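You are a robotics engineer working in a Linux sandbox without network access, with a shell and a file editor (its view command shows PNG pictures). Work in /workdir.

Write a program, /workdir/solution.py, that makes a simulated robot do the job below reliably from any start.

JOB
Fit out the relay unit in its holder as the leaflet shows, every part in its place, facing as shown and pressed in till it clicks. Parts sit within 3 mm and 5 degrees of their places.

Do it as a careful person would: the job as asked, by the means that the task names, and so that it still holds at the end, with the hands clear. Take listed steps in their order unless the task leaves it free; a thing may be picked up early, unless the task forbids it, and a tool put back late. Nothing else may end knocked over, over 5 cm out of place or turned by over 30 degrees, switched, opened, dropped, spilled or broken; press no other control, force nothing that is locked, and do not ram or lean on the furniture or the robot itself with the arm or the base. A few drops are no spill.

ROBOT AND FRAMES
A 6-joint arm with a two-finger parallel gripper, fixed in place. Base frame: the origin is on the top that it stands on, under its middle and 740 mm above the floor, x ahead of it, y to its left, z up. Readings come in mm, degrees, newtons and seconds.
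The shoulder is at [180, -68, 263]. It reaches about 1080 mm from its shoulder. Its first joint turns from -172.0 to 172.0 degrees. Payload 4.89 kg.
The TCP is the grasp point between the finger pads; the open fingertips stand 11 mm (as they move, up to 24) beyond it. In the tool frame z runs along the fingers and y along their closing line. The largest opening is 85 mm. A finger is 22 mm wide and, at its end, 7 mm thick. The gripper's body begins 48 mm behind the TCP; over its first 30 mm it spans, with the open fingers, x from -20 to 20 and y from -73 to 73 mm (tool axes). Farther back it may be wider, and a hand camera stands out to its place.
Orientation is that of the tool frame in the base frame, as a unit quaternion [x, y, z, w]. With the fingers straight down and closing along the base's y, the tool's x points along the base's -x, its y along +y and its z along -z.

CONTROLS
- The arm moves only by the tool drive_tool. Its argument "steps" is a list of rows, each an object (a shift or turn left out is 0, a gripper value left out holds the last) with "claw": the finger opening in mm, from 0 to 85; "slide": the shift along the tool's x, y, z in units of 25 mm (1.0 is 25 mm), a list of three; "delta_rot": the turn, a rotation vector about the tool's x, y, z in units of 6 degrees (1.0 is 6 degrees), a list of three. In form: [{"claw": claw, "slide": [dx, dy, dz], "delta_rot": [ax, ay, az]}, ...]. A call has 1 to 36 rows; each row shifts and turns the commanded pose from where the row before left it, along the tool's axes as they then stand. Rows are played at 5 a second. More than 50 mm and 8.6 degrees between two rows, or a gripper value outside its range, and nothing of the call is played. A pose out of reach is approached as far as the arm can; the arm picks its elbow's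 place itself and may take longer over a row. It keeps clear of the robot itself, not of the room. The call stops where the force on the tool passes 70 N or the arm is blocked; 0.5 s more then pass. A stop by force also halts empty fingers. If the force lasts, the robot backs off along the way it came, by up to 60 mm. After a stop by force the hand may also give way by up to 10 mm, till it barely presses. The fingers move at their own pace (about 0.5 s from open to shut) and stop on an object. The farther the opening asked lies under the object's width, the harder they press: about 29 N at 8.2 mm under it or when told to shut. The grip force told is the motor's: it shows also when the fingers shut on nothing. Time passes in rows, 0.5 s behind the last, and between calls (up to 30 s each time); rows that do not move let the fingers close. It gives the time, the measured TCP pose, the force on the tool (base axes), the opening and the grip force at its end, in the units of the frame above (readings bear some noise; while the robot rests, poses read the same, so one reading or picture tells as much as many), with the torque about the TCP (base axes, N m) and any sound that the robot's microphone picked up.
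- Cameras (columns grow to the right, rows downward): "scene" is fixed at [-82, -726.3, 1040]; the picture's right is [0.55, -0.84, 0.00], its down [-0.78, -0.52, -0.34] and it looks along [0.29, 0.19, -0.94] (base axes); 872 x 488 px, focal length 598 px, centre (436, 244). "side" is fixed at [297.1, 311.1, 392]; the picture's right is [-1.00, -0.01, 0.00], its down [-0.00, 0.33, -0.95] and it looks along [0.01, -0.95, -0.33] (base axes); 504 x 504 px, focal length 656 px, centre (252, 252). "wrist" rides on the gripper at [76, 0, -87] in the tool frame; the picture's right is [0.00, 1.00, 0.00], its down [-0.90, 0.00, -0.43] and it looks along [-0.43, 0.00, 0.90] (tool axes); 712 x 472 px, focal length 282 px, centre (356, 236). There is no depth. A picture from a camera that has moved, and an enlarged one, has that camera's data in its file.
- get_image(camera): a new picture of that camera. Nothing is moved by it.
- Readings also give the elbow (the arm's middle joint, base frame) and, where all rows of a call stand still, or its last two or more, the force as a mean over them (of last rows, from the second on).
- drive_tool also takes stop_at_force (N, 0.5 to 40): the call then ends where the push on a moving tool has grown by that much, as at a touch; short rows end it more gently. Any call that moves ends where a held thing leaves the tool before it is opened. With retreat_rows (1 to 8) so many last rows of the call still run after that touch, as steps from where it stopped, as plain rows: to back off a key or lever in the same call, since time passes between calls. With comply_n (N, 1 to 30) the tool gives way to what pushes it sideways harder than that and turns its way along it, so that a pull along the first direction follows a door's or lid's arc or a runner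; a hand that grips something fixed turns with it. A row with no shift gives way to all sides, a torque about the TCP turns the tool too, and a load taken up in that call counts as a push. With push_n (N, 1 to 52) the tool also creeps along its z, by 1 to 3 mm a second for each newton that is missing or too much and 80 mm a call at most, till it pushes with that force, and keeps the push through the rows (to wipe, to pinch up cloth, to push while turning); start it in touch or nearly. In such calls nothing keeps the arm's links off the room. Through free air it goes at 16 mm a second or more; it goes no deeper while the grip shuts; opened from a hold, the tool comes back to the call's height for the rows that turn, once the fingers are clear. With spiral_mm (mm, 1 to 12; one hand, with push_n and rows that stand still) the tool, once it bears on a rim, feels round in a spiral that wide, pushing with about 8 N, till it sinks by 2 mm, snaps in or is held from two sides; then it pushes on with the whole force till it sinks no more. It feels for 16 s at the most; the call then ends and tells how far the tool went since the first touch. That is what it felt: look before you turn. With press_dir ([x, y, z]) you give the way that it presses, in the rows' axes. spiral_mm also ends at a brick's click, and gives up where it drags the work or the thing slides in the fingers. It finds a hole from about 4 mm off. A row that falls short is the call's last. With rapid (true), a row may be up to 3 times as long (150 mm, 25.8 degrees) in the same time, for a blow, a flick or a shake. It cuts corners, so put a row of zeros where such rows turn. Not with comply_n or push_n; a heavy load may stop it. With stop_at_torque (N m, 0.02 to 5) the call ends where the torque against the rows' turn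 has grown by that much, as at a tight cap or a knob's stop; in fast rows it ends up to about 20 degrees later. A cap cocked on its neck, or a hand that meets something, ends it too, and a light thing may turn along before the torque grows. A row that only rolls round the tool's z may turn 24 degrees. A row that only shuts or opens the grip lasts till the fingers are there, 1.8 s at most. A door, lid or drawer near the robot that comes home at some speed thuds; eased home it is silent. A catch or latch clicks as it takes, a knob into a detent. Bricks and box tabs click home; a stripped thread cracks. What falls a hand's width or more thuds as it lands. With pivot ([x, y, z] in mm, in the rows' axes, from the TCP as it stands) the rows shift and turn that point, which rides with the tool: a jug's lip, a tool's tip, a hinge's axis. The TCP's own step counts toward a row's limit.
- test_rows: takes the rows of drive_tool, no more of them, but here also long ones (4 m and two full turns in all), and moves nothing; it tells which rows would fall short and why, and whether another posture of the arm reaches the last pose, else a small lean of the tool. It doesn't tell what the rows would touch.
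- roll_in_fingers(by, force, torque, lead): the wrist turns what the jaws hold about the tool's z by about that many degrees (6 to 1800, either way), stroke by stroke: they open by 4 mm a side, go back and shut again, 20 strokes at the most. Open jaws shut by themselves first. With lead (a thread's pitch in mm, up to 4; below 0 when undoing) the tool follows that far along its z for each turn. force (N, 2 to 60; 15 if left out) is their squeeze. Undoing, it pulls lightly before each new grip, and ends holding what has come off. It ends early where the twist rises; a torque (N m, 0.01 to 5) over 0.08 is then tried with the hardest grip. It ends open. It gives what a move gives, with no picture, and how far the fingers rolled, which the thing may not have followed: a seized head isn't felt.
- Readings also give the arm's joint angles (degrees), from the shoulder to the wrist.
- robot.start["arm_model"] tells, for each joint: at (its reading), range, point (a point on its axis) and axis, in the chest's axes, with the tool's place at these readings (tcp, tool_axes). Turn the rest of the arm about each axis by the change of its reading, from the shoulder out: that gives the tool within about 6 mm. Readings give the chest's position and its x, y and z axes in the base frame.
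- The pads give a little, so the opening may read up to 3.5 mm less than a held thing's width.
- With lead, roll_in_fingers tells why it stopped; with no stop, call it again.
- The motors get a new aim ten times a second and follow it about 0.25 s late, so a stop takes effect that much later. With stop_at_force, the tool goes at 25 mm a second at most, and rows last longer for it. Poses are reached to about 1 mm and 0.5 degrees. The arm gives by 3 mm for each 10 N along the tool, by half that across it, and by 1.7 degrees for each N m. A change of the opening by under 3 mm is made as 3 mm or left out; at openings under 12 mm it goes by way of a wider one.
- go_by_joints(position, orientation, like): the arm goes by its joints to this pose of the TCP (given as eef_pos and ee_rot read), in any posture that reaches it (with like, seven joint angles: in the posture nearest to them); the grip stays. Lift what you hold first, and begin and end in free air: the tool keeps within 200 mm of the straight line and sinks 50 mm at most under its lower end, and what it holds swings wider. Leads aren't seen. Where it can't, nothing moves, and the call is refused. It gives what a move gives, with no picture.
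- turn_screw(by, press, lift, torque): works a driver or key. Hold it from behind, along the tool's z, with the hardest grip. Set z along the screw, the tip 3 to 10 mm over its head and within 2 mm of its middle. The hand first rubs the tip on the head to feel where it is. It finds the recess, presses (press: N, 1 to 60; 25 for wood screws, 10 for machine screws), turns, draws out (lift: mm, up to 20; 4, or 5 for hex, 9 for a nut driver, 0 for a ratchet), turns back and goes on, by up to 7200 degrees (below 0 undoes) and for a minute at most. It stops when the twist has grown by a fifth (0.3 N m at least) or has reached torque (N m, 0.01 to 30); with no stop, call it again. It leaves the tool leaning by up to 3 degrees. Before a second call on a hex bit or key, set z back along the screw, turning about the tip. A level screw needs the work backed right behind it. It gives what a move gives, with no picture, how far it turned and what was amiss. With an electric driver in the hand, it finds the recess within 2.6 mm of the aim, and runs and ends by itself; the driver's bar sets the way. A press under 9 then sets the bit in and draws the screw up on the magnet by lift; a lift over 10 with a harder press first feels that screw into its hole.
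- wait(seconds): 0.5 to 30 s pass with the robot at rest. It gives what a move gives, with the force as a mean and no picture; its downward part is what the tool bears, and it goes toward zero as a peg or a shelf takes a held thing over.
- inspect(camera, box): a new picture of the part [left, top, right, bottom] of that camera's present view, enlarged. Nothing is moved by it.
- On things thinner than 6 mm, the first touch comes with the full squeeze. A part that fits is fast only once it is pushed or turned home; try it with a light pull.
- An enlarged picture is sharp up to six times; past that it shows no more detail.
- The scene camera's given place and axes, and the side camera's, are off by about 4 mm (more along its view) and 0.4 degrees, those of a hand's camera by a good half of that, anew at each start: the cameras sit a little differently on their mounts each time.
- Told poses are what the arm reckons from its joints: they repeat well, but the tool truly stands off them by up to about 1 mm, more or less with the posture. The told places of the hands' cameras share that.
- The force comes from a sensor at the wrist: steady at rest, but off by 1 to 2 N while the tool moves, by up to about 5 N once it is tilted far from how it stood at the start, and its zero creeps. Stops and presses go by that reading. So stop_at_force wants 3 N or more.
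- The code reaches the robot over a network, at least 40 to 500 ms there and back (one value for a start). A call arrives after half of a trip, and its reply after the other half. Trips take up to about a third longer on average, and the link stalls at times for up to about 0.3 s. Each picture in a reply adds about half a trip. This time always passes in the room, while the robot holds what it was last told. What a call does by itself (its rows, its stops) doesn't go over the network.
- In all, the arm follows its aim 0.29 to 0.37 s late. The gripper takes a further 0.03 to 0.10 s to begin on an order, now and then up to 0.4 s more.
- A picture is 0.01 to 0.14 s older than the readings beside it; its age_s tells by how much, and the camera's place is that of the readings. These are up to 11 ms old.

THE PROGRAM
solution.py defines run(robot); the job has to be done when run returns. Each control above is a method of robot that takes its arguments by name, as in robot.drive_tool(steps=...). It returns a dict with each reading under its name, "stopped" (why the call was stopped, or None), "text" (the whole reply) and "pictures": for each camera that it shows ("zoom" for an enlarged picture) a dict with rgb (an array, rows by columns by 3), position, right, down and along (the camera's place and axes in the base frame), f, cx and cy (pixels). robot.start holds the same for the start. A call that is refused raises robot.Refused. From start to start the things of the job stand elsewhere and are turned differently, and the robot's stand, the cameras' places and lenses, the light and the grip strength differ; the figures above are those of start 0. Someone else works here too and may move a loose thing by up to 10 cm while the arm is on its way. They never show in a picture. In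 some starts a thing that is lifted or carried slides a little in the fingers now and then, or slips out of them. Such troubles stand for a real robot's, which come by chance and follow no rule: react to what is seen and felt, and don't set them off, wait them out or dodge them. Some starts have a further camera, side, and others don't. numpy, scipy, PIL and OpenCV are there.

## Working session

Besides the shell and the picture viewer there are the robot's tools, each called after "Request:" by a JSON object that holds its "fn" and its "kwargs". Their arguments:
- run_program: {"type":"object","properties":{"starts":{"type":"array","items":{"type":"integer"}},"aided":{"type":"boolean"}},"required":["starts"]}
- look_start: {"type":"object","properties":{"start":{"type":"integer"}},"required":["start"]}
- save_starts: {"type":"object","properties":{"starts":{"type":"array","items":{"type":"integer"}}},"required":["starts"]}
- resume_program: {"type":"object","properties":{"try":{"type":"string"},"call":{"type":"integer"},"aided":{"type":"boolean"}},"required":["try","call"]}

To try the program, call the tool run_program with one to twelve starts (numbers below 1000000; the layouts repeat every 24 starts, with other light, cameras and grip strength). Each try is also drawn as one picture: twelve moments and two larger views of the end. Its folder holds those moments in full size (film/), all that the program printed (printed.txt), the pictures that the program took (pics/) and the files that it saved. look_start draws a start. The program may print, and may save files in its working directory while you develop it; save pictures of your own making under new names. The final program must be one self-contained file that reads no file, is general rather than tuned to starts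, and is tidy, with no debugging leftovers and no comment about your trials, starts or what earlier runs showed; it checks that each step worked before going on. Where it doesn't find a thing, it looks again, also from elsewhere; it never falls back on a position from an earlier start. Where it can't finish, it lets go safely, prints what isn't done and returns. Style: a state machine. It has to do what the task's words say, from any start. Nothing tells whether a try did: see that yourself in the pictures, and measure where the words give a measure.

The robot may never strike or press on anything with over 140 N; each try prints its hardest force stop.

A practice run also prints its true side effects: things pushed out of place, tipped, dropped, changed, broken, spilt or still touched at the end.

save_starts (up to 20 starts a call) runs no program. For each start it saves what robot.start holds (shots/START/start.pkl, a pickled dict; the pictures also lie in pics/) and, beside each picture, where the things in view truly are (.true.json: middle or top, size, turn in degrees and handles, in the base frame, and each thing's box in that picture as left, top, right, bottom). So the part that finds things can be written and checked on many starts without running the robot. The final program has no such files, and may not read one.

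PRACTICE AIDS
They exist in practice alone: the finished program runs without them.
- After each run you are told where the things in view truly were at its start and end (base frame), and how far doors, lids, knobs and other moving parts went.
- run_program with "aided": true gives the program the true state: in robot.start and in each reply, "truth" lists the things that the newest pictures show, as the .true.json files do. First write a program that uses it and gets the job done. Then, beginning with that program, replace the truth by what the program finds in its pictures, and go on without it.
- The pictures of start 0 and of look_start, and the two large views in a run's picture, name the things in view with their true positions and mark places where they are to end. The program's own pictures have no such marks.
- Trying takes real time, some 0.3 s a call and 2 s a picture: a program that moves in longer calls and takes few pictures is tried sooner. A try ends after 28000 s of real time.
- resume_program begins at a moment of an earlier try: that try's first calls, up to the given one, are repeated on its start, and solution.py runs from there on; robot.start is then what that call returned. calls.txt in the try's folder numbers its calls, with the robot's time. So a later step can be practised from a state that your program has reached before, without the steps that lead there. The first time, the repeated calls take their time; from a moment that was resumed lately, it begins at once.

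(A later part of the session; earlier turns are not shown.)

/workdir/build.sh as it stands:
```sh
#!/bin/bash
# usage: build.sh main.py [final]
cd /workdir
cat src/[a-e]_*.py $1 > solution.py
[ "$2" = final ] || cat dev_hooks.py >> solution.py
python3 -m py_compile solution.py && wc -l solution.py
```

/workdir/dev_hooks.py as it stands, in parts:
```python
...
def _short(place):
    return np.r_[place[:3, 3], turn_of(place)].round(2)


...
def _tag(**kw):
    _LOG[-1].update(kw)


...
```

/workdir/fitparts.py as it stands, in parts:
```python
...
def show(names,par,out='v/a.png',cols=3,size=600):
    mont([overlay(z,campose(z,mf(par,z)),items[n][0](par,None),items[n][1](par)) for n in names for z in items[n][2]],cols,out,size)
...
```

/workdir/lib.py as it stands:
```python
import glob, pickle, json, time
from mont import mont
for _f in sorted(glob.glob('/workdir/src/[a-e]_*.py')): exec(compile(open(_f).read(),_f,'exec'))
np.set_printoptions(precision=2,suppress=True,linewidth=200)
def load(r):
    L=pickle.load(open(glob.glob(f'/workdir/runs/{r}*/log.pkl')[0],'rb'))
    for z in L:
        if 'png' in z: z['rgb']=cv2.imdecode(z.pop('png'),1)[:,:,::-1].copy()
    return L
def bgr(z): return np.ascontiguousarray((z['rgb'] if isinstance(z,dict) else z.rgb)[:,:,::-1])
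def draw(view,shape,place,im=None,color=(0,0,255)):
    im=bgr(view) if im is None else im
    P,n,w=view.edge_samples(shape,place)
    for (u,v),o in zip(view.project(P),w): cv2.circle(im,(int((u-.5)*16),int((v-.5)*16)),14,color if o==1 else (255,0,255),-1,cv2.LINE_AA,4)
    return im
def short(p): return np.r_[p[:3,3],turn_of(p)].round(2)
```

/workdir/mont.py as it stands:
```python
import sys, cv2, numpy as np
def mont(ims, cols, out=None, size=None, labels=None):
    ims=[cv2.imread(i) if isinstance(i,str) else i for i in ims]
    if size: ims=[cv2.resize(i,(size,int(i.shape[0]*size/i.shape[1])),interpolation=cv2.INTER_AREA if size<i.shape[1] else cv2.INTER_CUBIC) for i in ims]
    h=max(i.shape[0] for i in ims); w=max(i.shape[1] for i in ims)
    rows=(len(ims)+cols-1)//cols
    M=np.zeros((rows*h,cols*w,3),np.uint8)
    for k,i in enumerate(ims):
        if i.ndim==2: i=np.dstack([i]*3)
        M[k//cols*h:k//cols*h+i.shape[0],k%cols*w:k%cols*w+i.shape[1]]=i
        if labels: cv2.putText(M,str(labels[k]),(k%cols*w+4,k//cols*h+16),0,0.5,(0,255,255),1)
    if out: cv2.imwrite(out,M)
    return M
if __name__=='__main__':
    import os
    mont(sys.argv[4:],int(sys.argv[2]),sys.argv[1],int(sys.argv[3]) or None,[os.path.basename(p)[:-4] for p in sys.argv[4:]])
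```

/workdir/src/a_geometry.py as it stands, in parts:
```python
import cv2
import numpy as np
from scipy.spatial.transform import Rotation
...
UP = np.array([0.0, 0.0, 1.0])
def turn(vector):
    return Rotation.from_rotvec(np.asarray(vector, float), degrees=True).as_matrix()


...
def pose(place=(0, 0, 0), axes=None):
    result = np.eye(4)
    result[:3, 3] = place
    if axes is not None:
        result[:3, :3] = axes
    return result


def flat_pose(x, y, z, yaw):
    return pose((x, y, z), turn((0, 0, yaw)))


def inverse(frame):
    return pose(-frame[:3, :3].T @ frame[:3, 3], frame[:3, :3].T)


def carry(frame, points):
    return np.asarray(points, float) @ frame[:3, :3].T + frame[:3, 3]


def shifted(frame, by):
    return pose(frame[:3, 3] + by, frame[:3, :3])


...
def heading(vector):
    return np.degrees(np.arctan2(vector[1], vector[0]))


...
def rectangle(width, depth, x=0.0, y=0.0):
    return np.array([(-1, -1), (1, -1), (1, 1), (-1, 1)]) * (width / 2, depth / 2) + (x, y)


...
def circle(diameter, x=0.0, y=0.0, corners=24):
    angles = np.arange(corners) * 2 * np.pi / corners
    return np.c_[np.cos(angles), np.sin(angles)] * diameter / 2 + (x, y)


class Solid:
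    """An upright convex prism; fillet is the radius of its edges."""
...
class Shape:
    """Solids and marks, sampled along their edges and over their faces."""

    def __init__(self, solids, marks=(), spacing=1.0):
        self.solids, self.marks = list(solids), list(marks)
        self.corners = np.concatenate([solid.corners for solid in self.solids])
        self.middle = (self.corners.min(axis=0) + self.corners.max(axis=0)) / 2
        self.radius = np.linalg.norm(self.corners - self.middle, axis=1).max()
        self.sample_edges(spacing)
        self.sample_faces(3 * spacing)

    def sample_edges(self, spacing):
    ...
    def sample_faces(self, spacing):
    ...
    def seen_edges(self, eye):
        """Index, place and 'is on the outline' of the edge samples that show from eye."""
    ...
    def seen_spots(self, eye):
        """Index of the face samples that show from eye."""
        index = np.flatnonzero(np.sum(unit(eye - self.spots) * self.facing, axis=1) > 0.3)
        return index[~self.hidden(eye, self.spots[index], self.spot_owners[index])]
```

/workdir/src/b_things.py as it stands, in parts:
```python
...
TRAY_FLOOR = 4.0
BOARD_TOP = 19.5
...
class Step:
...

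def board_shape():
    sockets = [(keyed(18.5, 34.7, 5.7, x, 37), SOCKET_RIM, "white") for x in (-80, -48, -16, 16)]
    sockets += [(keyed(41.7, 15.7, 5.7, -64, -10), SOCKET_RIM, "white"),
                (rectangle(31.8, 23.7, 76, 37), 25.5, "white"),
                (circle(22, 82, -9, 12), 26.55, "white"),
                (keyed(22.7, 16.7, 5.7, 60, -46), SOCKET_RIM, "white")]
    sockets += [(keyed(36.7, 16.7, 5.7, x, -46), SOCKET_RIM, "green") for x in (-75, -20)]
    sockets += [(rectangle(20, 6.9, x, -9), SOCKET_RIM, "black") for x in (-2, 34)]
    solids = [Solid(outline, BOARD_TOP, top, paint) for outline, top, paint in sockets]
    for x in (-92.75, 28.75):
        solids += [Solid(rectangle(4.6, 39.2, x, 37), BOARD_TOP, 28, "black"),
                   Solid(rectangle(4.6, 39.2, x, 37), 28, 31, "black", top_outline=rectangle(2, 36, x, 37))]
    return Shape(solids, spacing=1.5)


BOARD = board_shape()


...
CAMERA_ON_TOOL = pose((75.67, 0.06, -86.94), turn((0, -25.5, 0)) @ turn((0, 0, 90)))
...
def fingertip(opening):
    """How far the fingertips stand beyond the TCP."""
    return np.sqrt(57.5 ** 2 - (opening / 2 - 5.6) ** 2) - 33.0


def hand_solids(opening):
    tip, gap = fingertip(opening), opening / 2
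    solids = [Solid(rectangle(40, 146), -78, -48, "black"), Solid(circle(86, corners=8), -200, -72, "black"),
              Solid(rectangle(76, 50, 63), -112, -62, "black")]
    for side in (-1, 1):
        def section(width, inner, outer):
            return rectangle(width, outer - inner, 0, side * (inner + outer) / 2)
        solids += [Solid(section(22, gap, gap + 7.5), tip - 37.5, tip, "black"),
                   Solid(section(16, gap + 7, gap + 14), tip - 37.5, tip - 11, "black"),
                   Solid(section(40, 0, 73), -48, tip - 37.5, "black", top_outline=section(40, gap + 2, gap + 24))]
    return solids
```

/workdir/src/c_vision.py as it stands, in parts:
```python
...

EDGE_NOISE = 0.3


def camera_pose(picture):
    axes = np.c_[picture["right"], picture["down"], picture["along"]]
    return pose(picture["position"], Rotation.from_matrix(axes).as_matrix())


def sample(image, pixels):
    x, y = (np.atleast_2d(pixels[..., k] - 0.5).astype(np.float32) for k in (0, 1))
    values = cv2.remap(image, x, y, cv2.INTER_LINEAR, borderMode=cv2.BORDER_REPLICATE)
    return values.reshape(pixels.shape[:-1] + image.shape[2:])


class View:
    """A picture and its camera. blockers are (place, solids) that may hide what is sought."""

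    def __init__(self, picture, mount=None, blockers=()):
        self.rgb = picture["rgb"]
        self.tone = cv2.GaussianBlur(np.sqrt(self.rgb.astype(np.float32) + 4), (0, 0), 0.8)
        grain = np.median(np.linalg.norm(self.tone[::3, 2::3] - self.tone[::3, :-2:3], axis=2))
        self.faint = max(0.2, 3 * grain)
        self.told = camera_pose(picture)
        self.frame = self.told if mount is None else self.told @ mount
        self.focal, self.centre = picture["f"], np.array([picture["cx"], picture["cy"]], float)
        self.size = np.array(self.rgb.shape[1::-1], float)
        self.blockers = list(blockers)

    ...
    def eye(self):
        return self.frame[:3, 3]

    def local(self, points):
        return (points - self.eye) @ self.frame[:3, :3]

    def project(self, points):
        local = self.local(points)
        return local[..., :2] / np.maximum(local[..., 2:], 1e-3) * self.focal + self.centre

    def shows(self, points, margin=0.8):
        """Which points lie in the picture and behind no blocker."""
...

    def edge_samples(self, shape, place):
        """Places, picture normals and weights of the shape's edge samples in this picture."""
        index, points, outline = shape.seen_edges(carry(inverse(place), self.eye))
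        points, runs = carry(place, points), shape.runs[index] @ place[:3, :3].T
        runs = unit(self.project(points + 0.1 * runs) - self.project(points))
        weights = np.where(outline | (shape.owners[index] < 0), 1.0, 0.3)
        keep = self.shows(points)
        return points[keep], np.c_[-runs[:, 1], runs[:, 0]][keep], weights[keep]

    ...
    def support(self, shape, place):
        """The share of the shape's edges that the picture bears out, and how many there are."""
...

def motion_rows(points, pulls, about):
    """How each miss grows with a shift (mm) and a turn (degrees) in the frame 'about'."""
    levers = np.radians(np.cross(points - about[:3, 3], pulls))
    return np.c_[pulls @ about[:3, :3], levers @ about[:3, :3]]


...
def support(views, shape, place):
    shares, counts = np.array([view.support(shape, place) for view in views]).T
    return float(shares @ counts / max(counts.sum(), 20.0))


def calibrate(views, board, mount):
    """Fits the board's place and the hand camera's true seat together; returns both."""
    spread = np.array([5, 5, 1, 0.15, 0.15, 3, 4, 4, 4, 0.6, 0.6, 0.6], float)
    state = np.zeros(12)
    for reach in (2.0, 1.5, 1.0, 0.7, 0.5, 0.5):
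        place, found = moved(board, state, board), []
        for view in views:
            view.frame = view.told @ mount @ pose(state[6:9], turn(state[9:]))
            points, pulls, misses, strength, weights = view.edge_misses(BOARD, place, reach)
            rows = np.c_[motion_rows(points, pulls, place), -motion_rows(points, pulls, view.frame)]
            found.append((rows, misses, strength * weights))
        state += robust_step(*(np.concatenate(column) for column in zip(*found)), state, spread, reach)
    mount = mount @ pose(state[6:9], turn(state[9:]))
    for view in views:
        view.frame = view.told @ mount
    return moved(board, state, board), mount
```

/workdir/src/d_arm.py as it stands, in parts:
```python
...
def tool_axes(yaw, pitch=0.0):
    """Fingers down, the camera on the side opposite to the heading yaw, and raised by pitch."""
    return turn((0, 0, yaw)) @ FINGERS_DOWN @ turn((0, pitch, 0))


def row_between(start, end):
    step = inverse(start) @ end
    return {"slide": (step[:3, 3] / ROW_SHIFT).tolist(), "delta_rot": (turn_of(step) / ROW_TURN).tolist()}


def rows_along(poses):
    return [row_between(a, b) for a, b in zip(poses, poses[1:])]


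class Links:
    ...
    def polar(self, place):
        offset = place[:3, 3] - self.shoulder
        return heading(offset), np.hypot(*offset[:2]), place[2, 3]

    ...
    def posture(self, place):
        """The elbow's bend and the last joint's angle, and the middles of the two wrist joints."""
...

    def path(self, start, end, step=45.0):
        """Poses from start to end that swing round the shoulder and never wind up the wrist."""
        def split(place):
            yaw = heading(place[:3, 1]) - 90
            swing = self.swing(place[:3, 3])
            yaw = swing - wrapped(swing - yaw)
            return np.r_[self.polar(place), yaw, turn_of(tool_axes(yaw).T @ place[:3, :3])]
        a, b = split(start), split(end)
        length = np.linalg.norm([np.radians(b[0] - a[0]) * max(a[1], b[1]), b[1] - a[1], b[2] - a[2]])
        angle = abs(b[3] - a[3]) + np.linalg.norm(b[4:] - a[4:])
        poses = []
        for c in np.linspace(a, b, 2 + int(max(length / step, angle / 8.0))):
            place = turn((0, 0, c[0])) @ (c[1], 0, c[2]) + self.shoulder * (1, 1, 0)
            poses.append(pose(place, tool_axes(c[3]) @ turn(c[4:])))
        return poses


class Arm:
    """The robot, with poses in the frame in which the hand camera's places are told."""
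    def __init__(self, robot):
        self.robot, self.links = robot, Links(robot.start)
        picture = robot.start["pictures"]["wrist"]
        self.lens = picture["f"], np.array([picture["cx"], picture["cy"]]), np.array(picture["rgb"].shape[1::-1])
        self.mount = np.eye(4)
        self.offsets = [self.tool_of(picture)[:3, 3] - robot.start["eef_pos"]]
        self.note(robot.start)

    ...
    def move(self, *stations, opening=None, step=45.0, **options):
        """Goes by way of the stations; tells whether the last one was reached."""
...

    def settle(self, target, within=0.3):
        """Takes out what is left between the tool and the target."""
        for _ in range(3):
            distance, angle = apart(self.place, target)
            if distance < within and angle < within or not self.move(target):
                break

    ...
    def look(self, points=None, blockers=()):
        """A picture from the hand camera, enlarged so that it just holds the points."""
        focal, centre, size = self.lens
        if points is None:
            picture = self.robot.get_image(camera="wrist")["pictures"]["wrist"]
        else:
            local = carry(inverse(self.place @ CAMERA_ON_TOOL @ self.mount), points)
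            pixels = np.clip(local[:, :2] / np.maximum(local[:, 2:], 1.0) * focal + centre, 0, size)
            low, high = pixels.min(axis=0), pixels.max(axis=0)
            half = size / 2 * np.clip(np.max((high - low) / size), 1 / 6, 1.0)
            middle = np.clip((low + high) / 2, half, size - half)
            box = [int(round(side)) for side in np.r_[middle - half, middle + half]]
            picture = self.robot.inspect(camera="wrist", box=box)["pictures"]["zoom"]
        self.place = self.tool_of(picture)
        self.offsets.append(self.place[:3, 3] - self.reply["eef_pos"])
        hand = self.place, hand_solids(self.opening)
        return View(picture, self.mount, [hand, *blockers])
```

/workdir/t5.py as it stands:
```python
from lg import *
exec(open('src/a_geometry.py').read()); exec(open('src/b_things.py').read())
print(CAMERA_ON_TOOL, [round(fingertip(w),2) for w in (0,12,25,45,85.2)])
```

View /workdir/v/a.png

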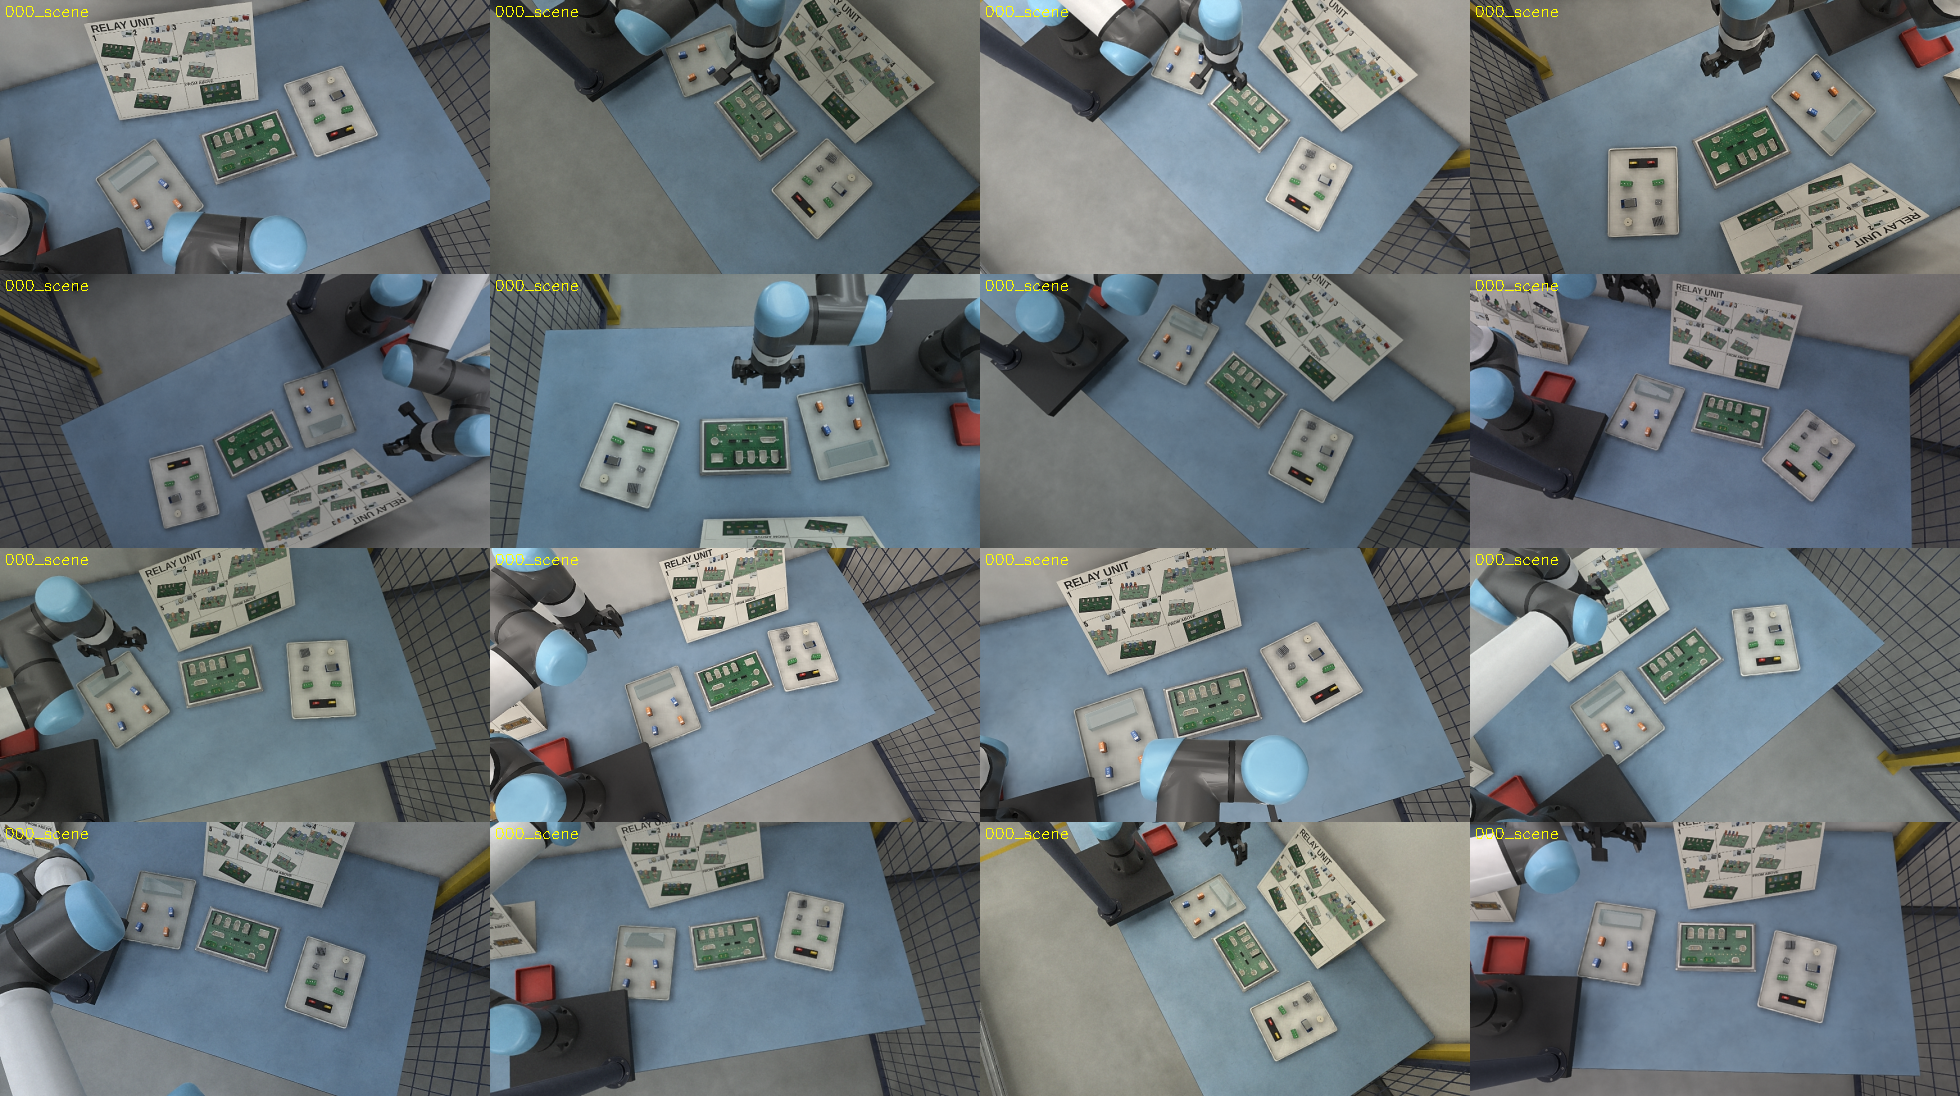

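```bash
cd /workdir && python3 - <<'EOF'
s=open('src/c_vision.py').read()
s=s.replace('''EDGE_NOISE = 0.3
''','''EDGE_NOISE = 0.3

# Each paint: its palest and its fullest tint as (log R/G, log B/G), the scatter about them,
# and its least and greatest brightness as a log ratio to the picture's bright parts.
PAINTS = {
    "orange": ((0.22, -0.16), (0.75, -0.75), 0.12, -1.3, 1.0),
    "red": ((0.40, -0.02), (1.80, -0.12), 0.14, -1.3, 1.0),
    "yellow": ((0.08, -0.45), (0.22, -2.20), 0.13, -1.3, 1.0),
    "green": ((-0.22, -0.16), (-1.10, -0.75), 0.10, -1.6, 1.0),
    "blue": ((-0.12, 0.20), (-0.85, 0.80), 0.10, -1.7, 1.0),
    "cream": ((0.02, -0.07), (0.05, -0.13), 0.035, -0.7, 1.0),
    "tinted": ((-0.07, 0.02), (-0.20, 0.06), 0.035, -0.9, 0.4),
    "grey": ((0.00, 0.01), (-0.04, 0.06), 0.05, -1.6, -0.1),
    "steel": ((0.00, 0.00), (-0.04, 0.03), 0.07, -2.0, 1.0),
    "white": ((0.00, 0.00), (0.02, -0.06), 0.09, -0.5, 1.0),
    "black": ((0.00, 0.00), (-0.05, 0.05), 0.15, -4.0, -1.0),
}
''')
s=s.replace('''    def __init__(self, picture, mount=None, blockers=()):
        self.rgb = picture["rgb"]
''','''    def __init__(self, picture, mount=None, cast=(0.0, 0.0), blockers=()):
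        self.rgb, self.cast = picture["rgb"], np.array(cast)
        self.bright = np.log(np.percentile(self.rgb[::3, ::3].max(axis=2), 90) + 8.0)
''')
s=s.replace('''    def edge_samples(self, shape, place):''','''    def tints(self, colours):
        logs = np.log(colours.astype(np.float32) + 8)
        return logs[..., ::2] - logs[..., 1:2] - self.cast, logs.max(axis=-1) - self.bright

    def likeness(self, colours, paint):
        """How much each colour looks like the paint, from 0 to 1."""
        pale, full, scatter, darkest, brightest = PAINTS[paint]
        tints, light = self.tints(colours)
        tints, span = tints - pale, np.subtract(full, pale)
        share = np.clip(tints @ span / (span @ span), 0, 1)
        off = np.linalg.norm(tints - share[..., None] * span, axis=-1) / (scatter * (1 + share * np.linalg.norm(span)))
        beyond = np.maximum(np.maximum(darkest - light, light - brightest), 0) / 0.15
        return np.exp(-0.5 * (off ** 2 + beyond ** 2)).astype(np.float32)

    def edge_samples(self, shape, place):''')
s=s.replace('''

def motion_rows(''','''
    def paint_match(self, shape, place):
        """How well the picture's colours are those of the shape's faces, and how many show."""
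        index = shape.seen_spots(carry(inverse(place), self.eye))
        index = index[self.shows(carry(place, shape.spots[index]))]
        if not len(index):
            return 0.0, 0.0
        colours, paints = sample(self.rgb, self.project(carry(place, shape.spots[index]))), shape.paints[index]
        groups = [self.likeness(colours[paints == paint], paint) for paint in np.unique(paints)]
        return np.average([g.mean() for g in groups], weights=[len(g) ** 0.5 for g in groups]), len(index)


def motion_rows(''')
s=s.replace('''def calibrate(''','''def paint_match(views, shape, place):
    shares, counts = np.array([view.paint_match(shape, place) for view in views]).T
    return float(shares @ counts / max(counts.sum(), 1.0))


def merit(views, shape, place):
    """From 0 to 1: how surely the pictures show the shape at this place."""
    return support(views, shape, place) * (0.25 + 0.75 * paint_match(views, shape, place))


class Sweep:
    """Searches a level area for shapes, on a grid of places and turns. The pictures are laid
    onto the level of each edge and face that a shape shows from above."""

    DIRECTIONS = 8

    def __init__(self, views, centre, half_size, cell, reach):
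        self.views, self.centre, self.cell = views, centre, cell
        self.inner = np.ceil(np.array(half_size) / cell).astype(int)
        self.border = int(reach / cell) + 2
        self.size = 2 * (self.inner + self.border) + 1
        self.maps = {}

    def laid(self, view, level, fineness):
        """The picture and the mask of what it shows, on the grid at this level."""
        step = self.cell / fineness
        corner = -(self.inner + self.border) * self.cell
        size = tuple(int(n) for n in self.size * fineness)
        cells = np.array([(0, 0), (1, 0), (1, 1), (0, 1)]) * size
        origin = view.local(carry(self.centre, (*corner, 0)) * (1, 1, 0) + UP * level * self.cell)
        axes = view.frame[:3, :3].T @ self.centre[:3, :2] * step
        lens = np.array([[view.focal, 0, view.centre[0] - 0.5], [0, view.focal, view.centre[1] - 0.5], [0, 0, 1]])
        blur = 0.4 * step * view.focal / np.linalg.norm(view.eye - self.centre[:3, 3])
        soft = cv2.GaussianBlur(np.dstack([view.rgb, view.clear()]), (0, 0), max(blur, 0.5))
        laid = cv2.warpPerspective(soft, lens @ np.c_[axes, origin], size, flags=cv2.INTER_LINEAR | cv2.WARP_INVERSE_MAP)
        return laid[..., :3], cv2.erode(laid[..., 3], np.ones((3, 3))) > 250

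    def blend(self, layers):
        total = sum(layer * shown for layer, shown in layers)
        count = sum(shown.astype(np.float32) for _, shown in layers)
        return np.where(count > 0, total / np.maximum(count, 1), 0.2).astype(np.float32)

    def edge_maps(self, level):
        if level not in self.maps:
            layers = []
            for view in self.views:
                colours, shown = self.laid(view, level, 2)
                tone = np.sqrt(colours.astype(np.float32) + 4)
                dx, dy = cv2.Sobel(tone, -1, 1, 0, scale=0.25), cv2.Sobel(tone, -1, 0, 1, scale=0.25)
                xx, xy, yy = ((a * b).sum(axis=2) for a, b in ((dx, dx), (dx, dy), (dy, dy)))
                slope = np.sqrt(xx + yy)
                strength, doubled = slope ** 2 / (slope ** 2 + 0.5), np.arctan2(2 * xy, xx - yy)
                responses = [strength * np.maximum(np.cos(doubled - 2 * np.pi * k / self.DIRECTIONS), 0) ** 2
                             for k in range(self.DIRECTIONS)]
                layers.append((np.array([cv2.dilate(r, np.ones((3, 3)))[::2, ::2] for r in responses]), shown[::2, ::2]))
            self.maps[level] = self.blend(layers)
        return self.maps[level]

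    def paint_map(self, level, paint):
        if (level, paint) not in self.maps:
            layers = [self.laid(view, level, 1) for view in self.views]
            self.maps[level, paint] = self.blend([(view.likeness(colours, paint), shown)
                                                  for view, (colours, shown) in zip(self.views, layers)])
        return self.maps[level, paint]

    def mean_over(self, points, maps):
        """For each place on the grid, the mean of the maps at the points set off from it."""
        width, height = 2 * self.inner + 1
        total = np.zeros((height, width), np.float32)
        for (x, y), layer in zip(np.rint(points[:, :2] / self.cell).astype(int) + self.border, maps):
            total += layer[y:y + height, x:x + width]
        return total / len(points)

    def best(self, shape, rest, count, period=360):
        """The likeliest (score, place) of the shape, lying as in 'rest' but for a shift and a yaw."""
        above = carry(inverse(rest), carry(rest, shape.middle) + 3000 * UP)
        index, points, _ = shape.seen_edges(above)
        points, runs = carry(rest, points), shape.runs[index] @ rest[:3, :3].T
        level = np.flatnonzero(np.abs(runs[:, 2]) < 0.5)
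        level = level[::1 + len(level) // 90]
        points, runs = points[level], runs[level]
        index = shape.seen_spots(above)
        index = index[::1 + len(index) // 90]
        spots = carry(rest, shape.spots[index])
        edges = [self.edge_maps(round(z / self.cell)) for z in points[:, 2]]
        paints = [self.paint_map(round(z / self.cell), paint) for z, paint in zip(spots[:, 2], shape.paints[index])]
        turns = int(np.ceil(period / min(10.0, np.degrees(1.5 * self.cell / shape.radius))))
        scores, yaws = 0.0, 0.0
        for yaw in np.arange(turns) * period / turns:
            spin = turn((0, 0, yaw))
            normals = np.rint((heading(spin @ runs.T) + 90) * self.DIRECTIONS / 180).astype(int) % self.DIRECTIONS
            score = self.mean_over(points @ spin.T, [maps[k] for maps, k in zip(edges, normals)])
            score *= 0.25 + 0.75 * self.mean_over(spots @ spin.T, paints)
            scores, yaws = np.maximum(score, scores), np.where(score > scores, yaw, yaws)
        found = []
        for _ in range(count):
            row, column = np.unravel_index(scores.argmax(), scores.shape)
            x, y = (np.array([column, row]) - self.inner) * self.cell
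            place = self.centre @ flat_pose(x, y, -self.centre[2, 3], yaws[row, column]) @ rest
            found.append((float(scores[row, column]), place))
            cv2.circle(scores, (int(column), int(row)), int(0.5 * shape.radius / self.cell), 0, -1)
        return found


def calibrate(''')
s=s.replace("        cells = np.array([(0, 0), (1, 0), (1, 1), (0, 1)]) * size\n","")
s=s.replace('''    def tints(self, colours):''','''    def clear(self):
        """A mask of the picture, 255 where no blocker stands."""
        mask = np.full(self.rgb.shape[:2], 255, np.uint8)
        for place, solids in self.blockers:
            for solid in solids:
                corners = carry(place, solid.corners)
                if self.local(corners)[:, 2].min() > 5:
                    cv2.fillConvexPoly(mask, cv2.convexHull(self.project(corners).astype(np.int32)), 0)
        return mask

    def tints(self, colours):''')
open('src/c_vision.py','w').write(s)
s=open('src/b_things.py').read()
s=s.replace("def board_shape():","def board_sockets():").replace('''    return Shape(solids, spacing=1.5)


BOARD = board_shape()
''','''    return solids


BOARD = Shape(board_sockets(), spacing=1.5)
HOLDER = Solid(rectangle(226, 140), 0, BOARD_TOP - 0.5, "steel")
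BOARD_AFAR = Shape(board_sockets() + [Solid(rectangle(212, 121), 0, BOARD_TOP, "green"), HOLDER], spacing=3.0)
TRAY = Shape([Solid(rectangle(200, 250), 0, 12, "white")], spacing=6.0)
''')
open('src/b_things.py','w').write(s)
s=open('src/d_arm.py').read()
s=s.replace("self.mount = np.eye(4)\n","self.mount, self.cast = np.eye(4), np.zeros(2)\n").replace("View(picture, self.mount, [hand","View(picture, self.mount, self.cast, [hand")
open('src/d_arm.py','w').write(s)
EOF
cat > t8.py <<'EOF'
from lib import *
ims=[]
for s in range(24):
    st=pickle.load(open(f'shots/{s}/start.pkl','rb')); v=View(st['pictures']['scene']); t=time.time()
    sw=Sweep([v],flat_pose(60,0,0,0),(900,900),6,140)
    r=sw.best(BOARD_AFAR,np.eye(4),2)
    print(s,[(round(a,2),short(p)[[0,1,5]]) for a,p in r],round(time.time()-t,1))
EOF
python3 t8.py
```

```text
0 [(0.68, array([ 282.  , -558.  ,  -88.09])), (0.37, array([ 276.  , -492.  ,  -88.09]))] 1.2
1 [(0.79, array([ 276.  , -600.  ,  -88.09])), (0.41, array([ 282.  , -666.  ,  -84.26]))] 0.9
2 [(0.73, array([ 276.  , -570.  ,  -88.09])), (0.38, array([ 288.  , -474.  ,  -99.57]))] 1.0
3 [(0.69, array([ 282.  , -558.  ,  -91.91])), (0.37, array([ 288.  , -492.  ,  -95.74]))] 1.1
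4 [(0.76, array([ 258.  , -552.  ,  -88.09])), (0.42, array([ 264.  , -618.  ,  -84.26]))] 1.2
5 [(0.72, array([ 264.  , -552.  ,  -91.91])), (0.38, array([ 258.  , -648.  ,  -95.74]))] 1.1
6 [(0.59, array([ 276.  , -552.  ,  -88.09])), (0.34, array([ 270.  , -636.  ,  -91.91]))] 1.3
7 [(0.74, array([ 264.  , -552.  ,  -91.91])), (0.39, array([ 270.  , -486.  ,  -95.74]))] 1.3
8 [(0.68, array([ 270.  , -552.  ,  -88.09])), (0.36, array([ 276.  , -618.  ,  -88.09]))] 1.4
9 [(0.68, array([ 270.  , -552.  ,  -91.91])), (0.36, array([ 276.  , -486.  ,  -84.26]))] 1.2
10 [(0.5, array([ 270.  , -558.  ,  -88.09])), (0.3, array([ 276.  , -492.  ,  -84.26]))] 1.3
11 [(0.73, array([ 270.  , -594.  ,  -91.91])), (0.4, array([ 276.  , -660.  ,  -84.26]))] 1.3
12 [(0.73, array([552., 270.,   0.])), (0.33, array([642.  , 270.  ,  -3.83]))] 1.2
13 [(0.75, array([ 276.  , -606.  ,  -91.91])), (0.35, array([ 738.  , -330.  , -172.34]))] 1.2
14 [(0.69, array([ 276.  , -606.  ,  -88.09])), (0.34, array([ 282.  , -672.  ,  -84.26]))] 1.4
15 [(0.73, array([ 276.  , -552.  ,  -88.09])), (0.44, array([ 270.  , -486.  ,  -88.09]))] 1.3
16 [(0.73, array([ 264.  , -552.  ,  -88.09])), (0.4, array([ 270.  , -486.  ,  -91.91]))] 1.2
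17 [(0.7, array([ 276.  , -606.  ,  -88.09])), (0.37, array([ 276.  , -678.  ,  -84.26]))] 1.3
18 [(0.78, array([ 276.  , -540.  ,  -91.91])), (0.37, array([ 270.  , -474.  ,  -84.26]))] 1.2
19 [(0.75, array([ 264.  , -552.  ,  -91.91])), (0.36, array([ 726.  , -618.  ,   88.09]))] 1.2
20 [(0.7, array([ 228.  , -540.  ,  -91.91])), (0.35, array([ 234.  , -474.  ,  -95.74]))] 1.4
21 [(0.71, array([ 270.  , -552.  ,  -91.91])), (0.38, array([ 276.  , -486.  ,  -95.74]))] 1.2
22 [(0.64, array([ 282.  , -558.  ,  -88.09])), (0.36, array([ 276.  , -642.  ,  -95.74]))] 1.2
23 [(0.73, array([ 276.  , -600.  ,  -91.91])), (0.37, array([ 282.  , -666.  ,  -84.26]))] 1.3
```

```bash
cd /workdir && python3 - <<'EOF'
s=open('src/a_geometry.py').read()
s=s.replace("import cv2\n","from functools import lru_cache\n\nimport cv2\n",1)
s=s.replace('''        self.sample_faces(3 * spacing)
''','''        if faces:
            self.sample_faces(3 * spacing)
''').replace("def __init__(self, solids, marks=(), spacing=1.0):","def __init__(self, solids, marks=(), spacing=1.0, faces=True):")
s+='''

def gap(first, second, enough=10.0):
    """The room between two (place, shape), told up to 'enough'; below zero they overlap."""
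    least = enough
    for (place, shape), (other_place, other) in ((first, second), (second, first)):
        points = carry(inverse(other_place) @ place, shape.points)
        low, high = other.corners.min(axis=0) - enough, other.corners.max(axis=0) + enough
        points = points[np.all((points > low) & (points < high), axis=1)]
        if len(points):
            least = min(least, *(-solid.depth(points).max() for solid in other.solids))
    return least
'''
open('src/a_geometry.py','w').write(s)
s=open('src/b_things.py').read()
s=s.replace('''def hand_solids(opening):
''','''@lru_cache(maxsize=None)
def hand_shape(opening):
''').replace('''top_outline=section(40, gap + 2, gap + 24))]
    return solids''','''top_outline=section(40, gap + 2, gap + 24))]
    return Shape(solids, spacing=3.0, faces=False)''').replace("tip, gap = fingertip","tip, half = fingertip").replace("gap + ","half + ").replace("(22, gap,","(22, half,")
s=s.replace('''TRAY = Shape([Solid(rectangle(200, 250), 0, 12, "white")], spacing=6.0)
''','''TRAY_AFAR = Shape([Solid(rectangle(200, 250), 0, 12, "white")], spacing=6.0)
TRAY = Shape([Solid(rectangle(200, 250), 0, TRAY_FLOOR, "white")]
             + [Solid(rectangle(6, 250, x), 0, 12, "white") for x in (-97, 97)]
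             + [Solid(rectangle(200, 6, 0, y), 0, 12, "white") for y in (-122, 122)], spacing=4.0, faces=False)
FUSE_SLOT = Shape([Solid(rectangle(26, 14), 0, 7, "black")], spacing=2.0, faces=False)
''')
open('src/b_things.py','w').write(s)
s=open('src/d_arm.py').read()
s=s.replace("hand = self.place, hand_solids(self.opening)","hand = self.place, hand_shape(round(self.opening))")
s=s.replace('''    def path(self''','''    def strain(self, place):
        """Zero for an easy pose, more towards the arm's limits, and infinite beyond them."""
        bend, twist, centre, joint = self.posture(place)
        if not 12 < bend < 158 or abs(twist) > 168 or min(centre[2], joint[2]) < 105:
            return np.inf
        return max(0.0, 28 - bend) / 8 + max(0.0, bend - 148) / 5

    def path(self''')
s=s.replace('''    def settle(self''','''    def can_go(self, *stations):
        """Asks whether the arm can go by way of the stations without meeting itself."""
        poses = [self.place]
        for station in stations:
            poses += self.links.path(poses[-1], station, 90.0, 30.0)[1:]
        try:
            return not self.robot.test_rows(steps=rows_along(poses))["would fall short"]
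        except self.robot.Refused:
            return False

    def settle(self''')
s=s.replace("def path(self, start, end, step=45.0):","def path(self, start, end, step=45.0, turn_step=8.0):").replace("angle / 8.0","angle / turn_step")
s=s.replace('''def row_between''','''def viewpoint(target, yaw, pitch, distance):
    """The tool pose from which the hand camera sees the target, clear of the fingers."""
    axes = tool_axes(yaw, pitch) @ CAMERA_ON_TOOL[:3, :3]
    sight = axes @ turn((14, 0, 0))[:, 2]
    return pose(np.asarray(target) - distance * sight, axes) @ inverse(CAMERA_ON_TOOL)


def row_between''')
open('src/d_arm.py','w').write(s)
s=open('src/c_vision.py').read()
s=s.replace("blockers are (place, solids)","blockers are (place, shape)")
s=s.replace('''        for place, solids in self.blockers:
            back = inverse(place)
            eye, near = carry(back, self.eye), carry(back, points)
            for solid in solids:''','''        for place, shape in self.blockers:
            back = inverse(place)
            eye, near = carry(back, self.eye), carry(back, points)
            for solid in shape.solids:''').replace('''        for place, solids in self.blockers:
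            for solid in solids:''','''        for place, shape in self.blockers:
            for solid in shape.solids:''')
open('src/c_vision.py','w').write(s)
EOF
cat > src/e_plan.py <<'EOF'


# --------------------------------------------------------------------------------------
# Choosing a grasp
# --------------------------------------------------------------------------------------

PICK_PLAY, RELEASE_PLAY = 9.0, 6.0
HOVER = 45.0


class Grasp:
    """The tool's pose in the part's frame, and the width between the pads."""

    def __init__(self, tool, width):
        self.tool, self.width = tool, width


def room(tool, openings, obstacles):
    """The least room round the hand, at these openings, down to the table and to the obstacles."""
    least = 10.0
    for opening in openings:
        hand = tool, hand_shape(round(opening))
        least = min(least, carry(tool, hand[1].corners)[:, 2].min(), *(gap(hand, other) for other in obstacles))
    return least


def pitch_of(tool):
    return np.degrees(np.arctan2(tool[2, 0], -tool[2, 2]))


def holds(kind, axis, axes):
    """Tool poses with these axes whose pads lie on the part's body, the deepest first, each with
    the area that a pad covers."""
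    middle, half = kind.body.mean(axis=1), np.diff(kind.body, axis=1)[:, 0] / 2
    first, second = (k for k in range(3) if k != axis)
    face = np.zeros((225, 3))
    face[:, [first, second]] = np.stack(np.meshgrid(*[np.arange(-7, 8) / 7.5] * 2), axis=-1).reshape(-1, 2)
    across, along = (face * half) @ axes[:, 0], (face * half) @ axes[:, 2]
    extent = half @ np.abs(axes[:, 2])
    for depth in np.arange(min(2 * extent, 18.0), 4.0, -1.0) - extent:
        area = np.mean((np.abs(across) < 11) & (along < depth)) * 4 * half[first] * half[second]
        yield pose(middle + axes[:, 2] * (depth - fingertip(2 * half[axis])), axes), area


def grasps(kind, start, goal, links, obstacles, front):
    """Grasps that take the part at start and set it down at goal, as (cost, grasp), the best
    first. front is the level direction in which the camera is best kept."""
    ways = []
    for axis, side, angle in product(range(3), (1, -1), range(0, 360, 5)):
        closing, width = side * np.eye(3)[axis], float(np.diff(kind.body[axis])[0])
        if width > 70 or max(abs(start[2, :3] @ closing), abs(goal[2, :3] @ closing)) > 0.3:
            continue
        pointing = turn(closing * angle) @ np.eye(3)[axis - 1]
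        axes = np.c_[np.cross(closing, pointing), closing, pointing]
        if not all(-33 < pitch_of(place[:3, :3] @ axes) < 67 for place in (start, goal)):
            continue
        tool = next(holds(kind, axis, axes))[0]
        cost = width / 10
        for end in (start @ tool, goal @ tool):
            cost += abs(pitch_of(end)) / 20 + max(0.0, -end[:3, 0] @ front)
            cost += max(links.strain(end), links.strain(shifted(end, HOVER * UP)))
        if np.isfinite(cost):
            ways.append((cost, axis, axes, width))
    found = []
    for cost, axis, axes, width in sorted(ways, key=lambda way: way[0]):
        for tool, area in holds(kind, axis, axes):
            least = min(room(start @ tool, (width, width + PICK_PLAY), obstacles),
                        room(goal @ tool, (width, width + RELEASE_PLAY), obstacles))
            if least > 2.0 and area > 30:
                found.append((cost + 100 / area, Grasp(tool, width)))
                break
    return sorted(found, key=lambda option: option[0])
EOF
sed -i 's/^from functools import lru_cache$/from functools import lru_cache\nfrom itertools import product/' src/a_geometry.py
cat > x_survey.py <<'EOF'


def run(robot):
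    arm = Arm(robot)
    scene = View(robot.start["pictures"]["scene"])
    score, board = Sweep([scene], pose(arm.links.shoulder * (1, 1, 0)), (950, 950), 6, 140).best(BOARD_AFAR, np.eye(4), 1)[0]
    yaw = heading(board[:3, 1])
    print('board', score, _short(board))
    over = viewpoint(board[:3, 3], yaw, 15, 450)
    a, b = arm.links.polar(arm.place), arm.links.polar(over)
    high = shifted(arm.place, UP * max(0, 320 - a[2]))
    for share in (0, 0.2, 0.35, 0.5):
        spin = pose(arm.links.shoulder) @ flat_pose(0, 0, 0, share * (b[0] - a[0])) @ pose(-arm.links.shoulder)
        if arm.can_go(spin @ high, over):
            print('share', share, arm.move(spin @ high, over, opening=12))
            break
    else:
        print('no way'); return
    view = arm.look(); _tag(tag='over')
    score, board = Sweep([view], board, (80, 80), 3, 140).best(BOARD_AFAR, np.eye(4), 1)[0]
    print('board', score, _short(board))
    trays = Sweep([view], board, (450, 250), 6, 170).best(TRAY_AFAR, np.eye(4), 4, 180)
    print([(round(s, 2), _short(p)) for s, p in trays])
    yaw = heading(board[:3, 1])
    for dy, pitch, dist in ((0, 25, 260), (0, -5, 180), (-90, -12, 230), (-90, 35, 190), (-180, 30, 200), (45, 10, 200)):
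        to = viewpoint(carry(board, (0, 0, 25)), yaw + dy, pitch, dist)
        print(arm.move(to), _short(to), arm.links.strain(to))
        arm.look(carry(board, BOARD.corners * (1.08, 1.12, 1))); _tag(tag='cal', board=board)
    for _, tray in trays[:2]:
        for dy, pitch, dist in ((0, 25, 270), (-90, 0, 260)):
            to = viewpoint(tray[:3, 3], yaw + dy, pitch, dist)
            while not np.isfinite(arm.links.strain(to)) and dist < 400:
                dist += 20; to = viewpoint(tray[:3, 3], yaw + dy, pitch, dist)
            print(arm.move(to), _short(to), arm.links.strain(to), dist)
            arm.look(carry(tray, TRAY.corners * (1.0, 1.0, 3))); _tag(tag='tray', tray=tray)
EOF
./build.sh x_survey.py
```

```text
1011 solution.py
```

Request:
{"fn": "run_program", "kwargs": {"starts": [0,12,20], "aided": true}}

```text
start 0: the program crashed; ended at 2 s after 2 calls; force stops 0; side effects: none; picture: runs/010_start0/film.png
truly, at the start (base frame, mm): power relay middle [192.0, -288.0, 18.0], turned -104.0 degrees; power relay middle [222.0, -203.0, 18.0], turned -120.0 degrees; power relay middle [258.0, -311.0, 18.0], turned -96.0 degrees; power relay middle [288.0, -226.0, 18.0], turned -115.0 degrees; blade fuse middle [194.0, -823.0, 17.0], turned -78.0 degrees; blade fuse middle [204.0, -872.0, 17.0], turned -78.0 degrees; terminal block middle [247.0, -791.0, 16.0], turned -70.0 degrees; terminal block middle [265.0, -879.0, 16.0], turned -84.0 degrees; supply block middle [301.0, -780.0, 16.0], turned -86.0 degrees; processor module middle [318.0, -863.0, 13.0], turned -73.0 degrees; heat sink middle [351.0, -769.0, 17.0], turned -66.0 degrees; buzzer middle [369.0, -852.0, 14.0], turned -78.0 degrees; relay guard middle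 [346.0, -294.0, 21.0], turned -108.0 degrees
truly, at the end (base frame, mm): power relay middle [192.0, -288.0, 18.0], turned -104.0 degrees; power relay middle [222.0, -203.0, 18.0], turned -120.0 degrees; power relay middle [258.0, -311.0, 18.0], turned -96.0 degrees; power relay middle [288.0, -226.0, 18.0], turned -115.0 degrees; blade fuse middle [194.0, -823.0, 17.0], turned -78.0 degrees; blade fuse middle [204.0, -872.0, 17.0], turned -78.0 degrees; terminal block middle [247.0, -791.0, 16.0], turned -70.0 degrees; terminal block middle [265.0, -879.0, 16.0], turned -84.0 degrees; supply block middle [301.0, -780.0, 16.0], turned -86.0 degrees; processor module middle [318.0, -863.0, 13.0], turned -73.0 degrees; heat sink middle [351.0, -769.0, 17.0], turned -66.0 degrees; buzzer middle [369.0, -852.0, 14.0], turned -78.0 degrees; relay guard middle [346.0, -294.0, 21.0], turned -108.0 degrees
board 0.6831841468811035 [ 282.   -557.88    0.     -0.     -0.    -91.91]
    [1] test_rows 9  tNone pNone FNone opNone/None  would fall short: row 1, 2 (row 1: the arm would meet the robot's body; short by 46.0 mm and 0.0 degrees; another posture of the arm reaches the last pose) (2.0s)
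    [2] test_rows 9  tNone pNone FNone opNone/None  every row is in reach (0.4s)
Traceback (most recent call last):
  File "solution.py", line 1009, in run
    _run(_Spy(robot))
    ~~~~^^^^^^^^^^^^^
  File "solution.py", line 944, in run
    if arm.can_go(spin @ high, over):
       ~~~~~~~~~~^^^^^^^^^^^^^^^^^^^
  File "solution.py", line 828, in can_go
    return not self.robot.test_rows(steps=rows_along(poses))["would fall short"]
               ~~~~~~~~~~~~~~~~~~~~~~~~~~~~~~~~~~~~~~~~~~~~~^^^^^^^^^^^^^^^^^^^^
KeyError: 'would fall short'

start 12: the program crashed; ended at 2 s after 1 calls; force stops 0; side effects: none; picture: runs/010_start12/film.png
truly, at the start (base frame, mm): power relay middle [321.0, 182.0, 18.0], turned 18.0 degrees; power relay middle [233.0, 163.0, 18.0], turned 2.0 degrees; power relay middle [306.0, 250.0, 18.0], turned 26.0 degrees; power relay middle [218.0, 231.0, 18.0], turned 7.0 degrees; blade fuse middle [853.0, 156.0, 17.0], turned 12.0 degrees; blade fuse middle [902.0, 166.0, 17.0], turned 12.0 degrees; terminal block middle [822.0, 208.0, 16.0], turned 20.0 degrees; terminal block middle [910.0, 227.0, 16.0], turned 6.0 degrees; supply block middle [811.0, 262.0, 16.0], turned 4.0 degrees; processor module middle [894.0, 280.0, 13.0], turned 17.0 degrees; heat sink middle [800.0, 313.0, 17.0], turned 24.0 degrees; buzzer middle [883.0, 331.0, 14.0], turned 12.0 degrees; relay guard middle [246.0, 316.0, 21.0], turned 14.0 degrees; relay unit middle [550.0, 273.0, 18.0], turned 0.0 degrees; relay kit tray middle [261.0, 246.0, 6.0], turned 12.0 degrees; leaflet middle [606.0, 544.0, 133.0], turned -4.0 degrees
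truly, at the end (base frame, mm): power relay middle [321.0, 182.0, 18.0], turned 18.0 degrees; power relay middle [233.0, 163.0, 18.0], turned 2.0 degrees; power relay middle [306.0, 250.0, 18.0], turned 26.0 degrees; power relay middle [218.0, 231.0, 18.0], turned 7.0 degrees; blade fuse middle [853.0, 156.0, 17.0], turned 12.0 degrees; blade fuse middle [902.0, 166.0, 17.0], turned 12.0 degrees; terminal block middle [822.0, 208.0, 16.0], turned 20.0 degrees; terminal block middle [910.0, 227.0, 16.0], turned 6.0 degrees; supply block middle [811.0, 262.0, 16.0], turned 4.0 degrees; processor module middle [894.0, 280.0, 13.0], turned 17.0 degrees; heat sink middle [800.0, 313.0, 17.0], turned 24.0 degrees; buzzer middle [883.0, 331.0, 14.0], turned 12.0 degrees; relay guard middle [246.0, 316.0, 21.0], turned 14.0 degrees; relay unit middle [550.0, 273.0, 18.0], turned 0.0 degrees; relay kit tray middle [261.0, 246.0, 6.0], turned 12.0 degrees; leaflet middle [606.0, 544.0, 133.0], turned -4.0 degrees
board 0.7312038540840149 [552.   269.88   0.     0.     0.     0.  ]
    [1] test_rows 5  tNone pNone FNone opNone/None  every row is in reach (1.5s)
Traceback (most recent call last):
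  File "solution.py", line 1009, in run
    _run(_Spy(robot))
    ~~~~^^^^^^^^^^^^^
  File "solution.py", line 944, in run
    if arm.can_go(spin @ high, over):
       ~~~~~~~~~~^^^^^^^^^^^^^^^^^^^
  File "solution.py", line 828, in can_go
    return not self.robot.test_rows(steps=rows_along(poses))["would fall short"]
               ~~~~~~~~~~~~~~~~~~~~~~~~~~~~~~~~~~~~~~~~~~~~~^^^^^^^^^^^^^^^^^^^^
KeyError: 'would fall short'

start 20: the program crashed; ended at 2 s after 2 calls; force stops 0; side effects: none; picture: runs/010_start20/film.png
truly, at the start (base frame, mm): power relay middle [172.0, -321.0, 18.0], turned -77.0 degrees; power relay middle [161.0, -231.0, 18.0], turned -93.0 degrees; power relay middle [241.0, -312.0, 18.0], turned -69.0 degrees; power relay middle [231.0, -223.0, 18.0], turned -88.0 degrees; blade fuse middle [93.0, -832.0, 17.0], turned -92.0 degrees; blade fuse middle [92.0, -882.0, 17.0], turned -92.0 degrees; terminal block middle [152.0, -814.0, 16.0], turned -84.0 degrees; terminal block middle [149.0, -904.0, 16.0], turned -98.0 degrees; supply block middle [207.0, -815.0, 16.0], turned -100.0 degrees; processor module middle [205.0, -900.0, 13.0], turned -87.0 degrees; heat sink middle [259.0, -817.0, 17.0], turned -80.0 degrees; buzzer middle [257.0, -902.0, 14.0], turned -92.0 degrees; relay guard middle [312.0, -258.0, 21.0], turned -81.0 degrees
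truly, at the end (base frame, mm): power relay middle [172.0, -321.0, 18.0], turned -77.0 degrees; power relay middle [161.0, -231.0, 18.0], turned -93.0 degrees; power relay middle [241.0, -312.0, 18.0], turned -69.0 degrees; power relay middle [231.0, -223.0, 18.0], turned -88.0 degrees; blade fuse middle [93.0, -832.0, 17.0], turned -92.0 degrees; blade fuse middle [92.0, -882.0, 17.0], turned -92.0 degrees; terminal block middle [152.0, -814.0, 16.0], turned -84.0 degrees; terminal block middle [149.0, -904.0, 16.0], turned -98.0 degrees; supply block middle [207.0, -815.0, 16.0], turned -100.0 degrees; processor module middle [205.0, -900.0, 13.0], turned -87.0 degrees; heat sink middle [259.0, -817.0, 17.0], turned -80.0 degrees; buzzer middle [257.0, -902.0, 14.0], turned -92.0 degrees; relay guard middle [312.0, -258.0, 21.0], turned -81.0 degrees
board 0.6985542178153992 [ 228.1  -540.08    0.     -0.     -0.    -91.91]
    [1] test_rows 9  tNone pNone FNone opNone/None  would fall short: row 2, 3, 4, 5, 6, 7, 8, 9 (row 2: the arm would meet the robot's body; short by 82.0 mm and 2.0 degrees; another posture of the arm reaches the last pose) (2.9s)
    [2] test_rows 9  tNone pNone FNone opNone/None  every row is in reach (0.8s)
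Traceback (most recent call last):
  File "solution.py", line 1009, in run
    _run(_Spy(robot))
    ~~~~^^^^^^^^^^^^^
  File "solution.py", line 944, in run
    if arm.can_go(spin @ high, over):
       ~~~~~~~~~~^^^^^^^^^^^^^^^^^^^
  File "solution.py", line 828, in can_go
    return not self.robot.test_rows(steps=rows_along(poses))["would fall short"]
               ~~~~~~~~~~~~~~~~~~~~~~~~~~~~~~~~~~~~~~~~~~~~~^^^^^^^^^^^^^^^^^^^^
KeyError: 'would fall short'
```

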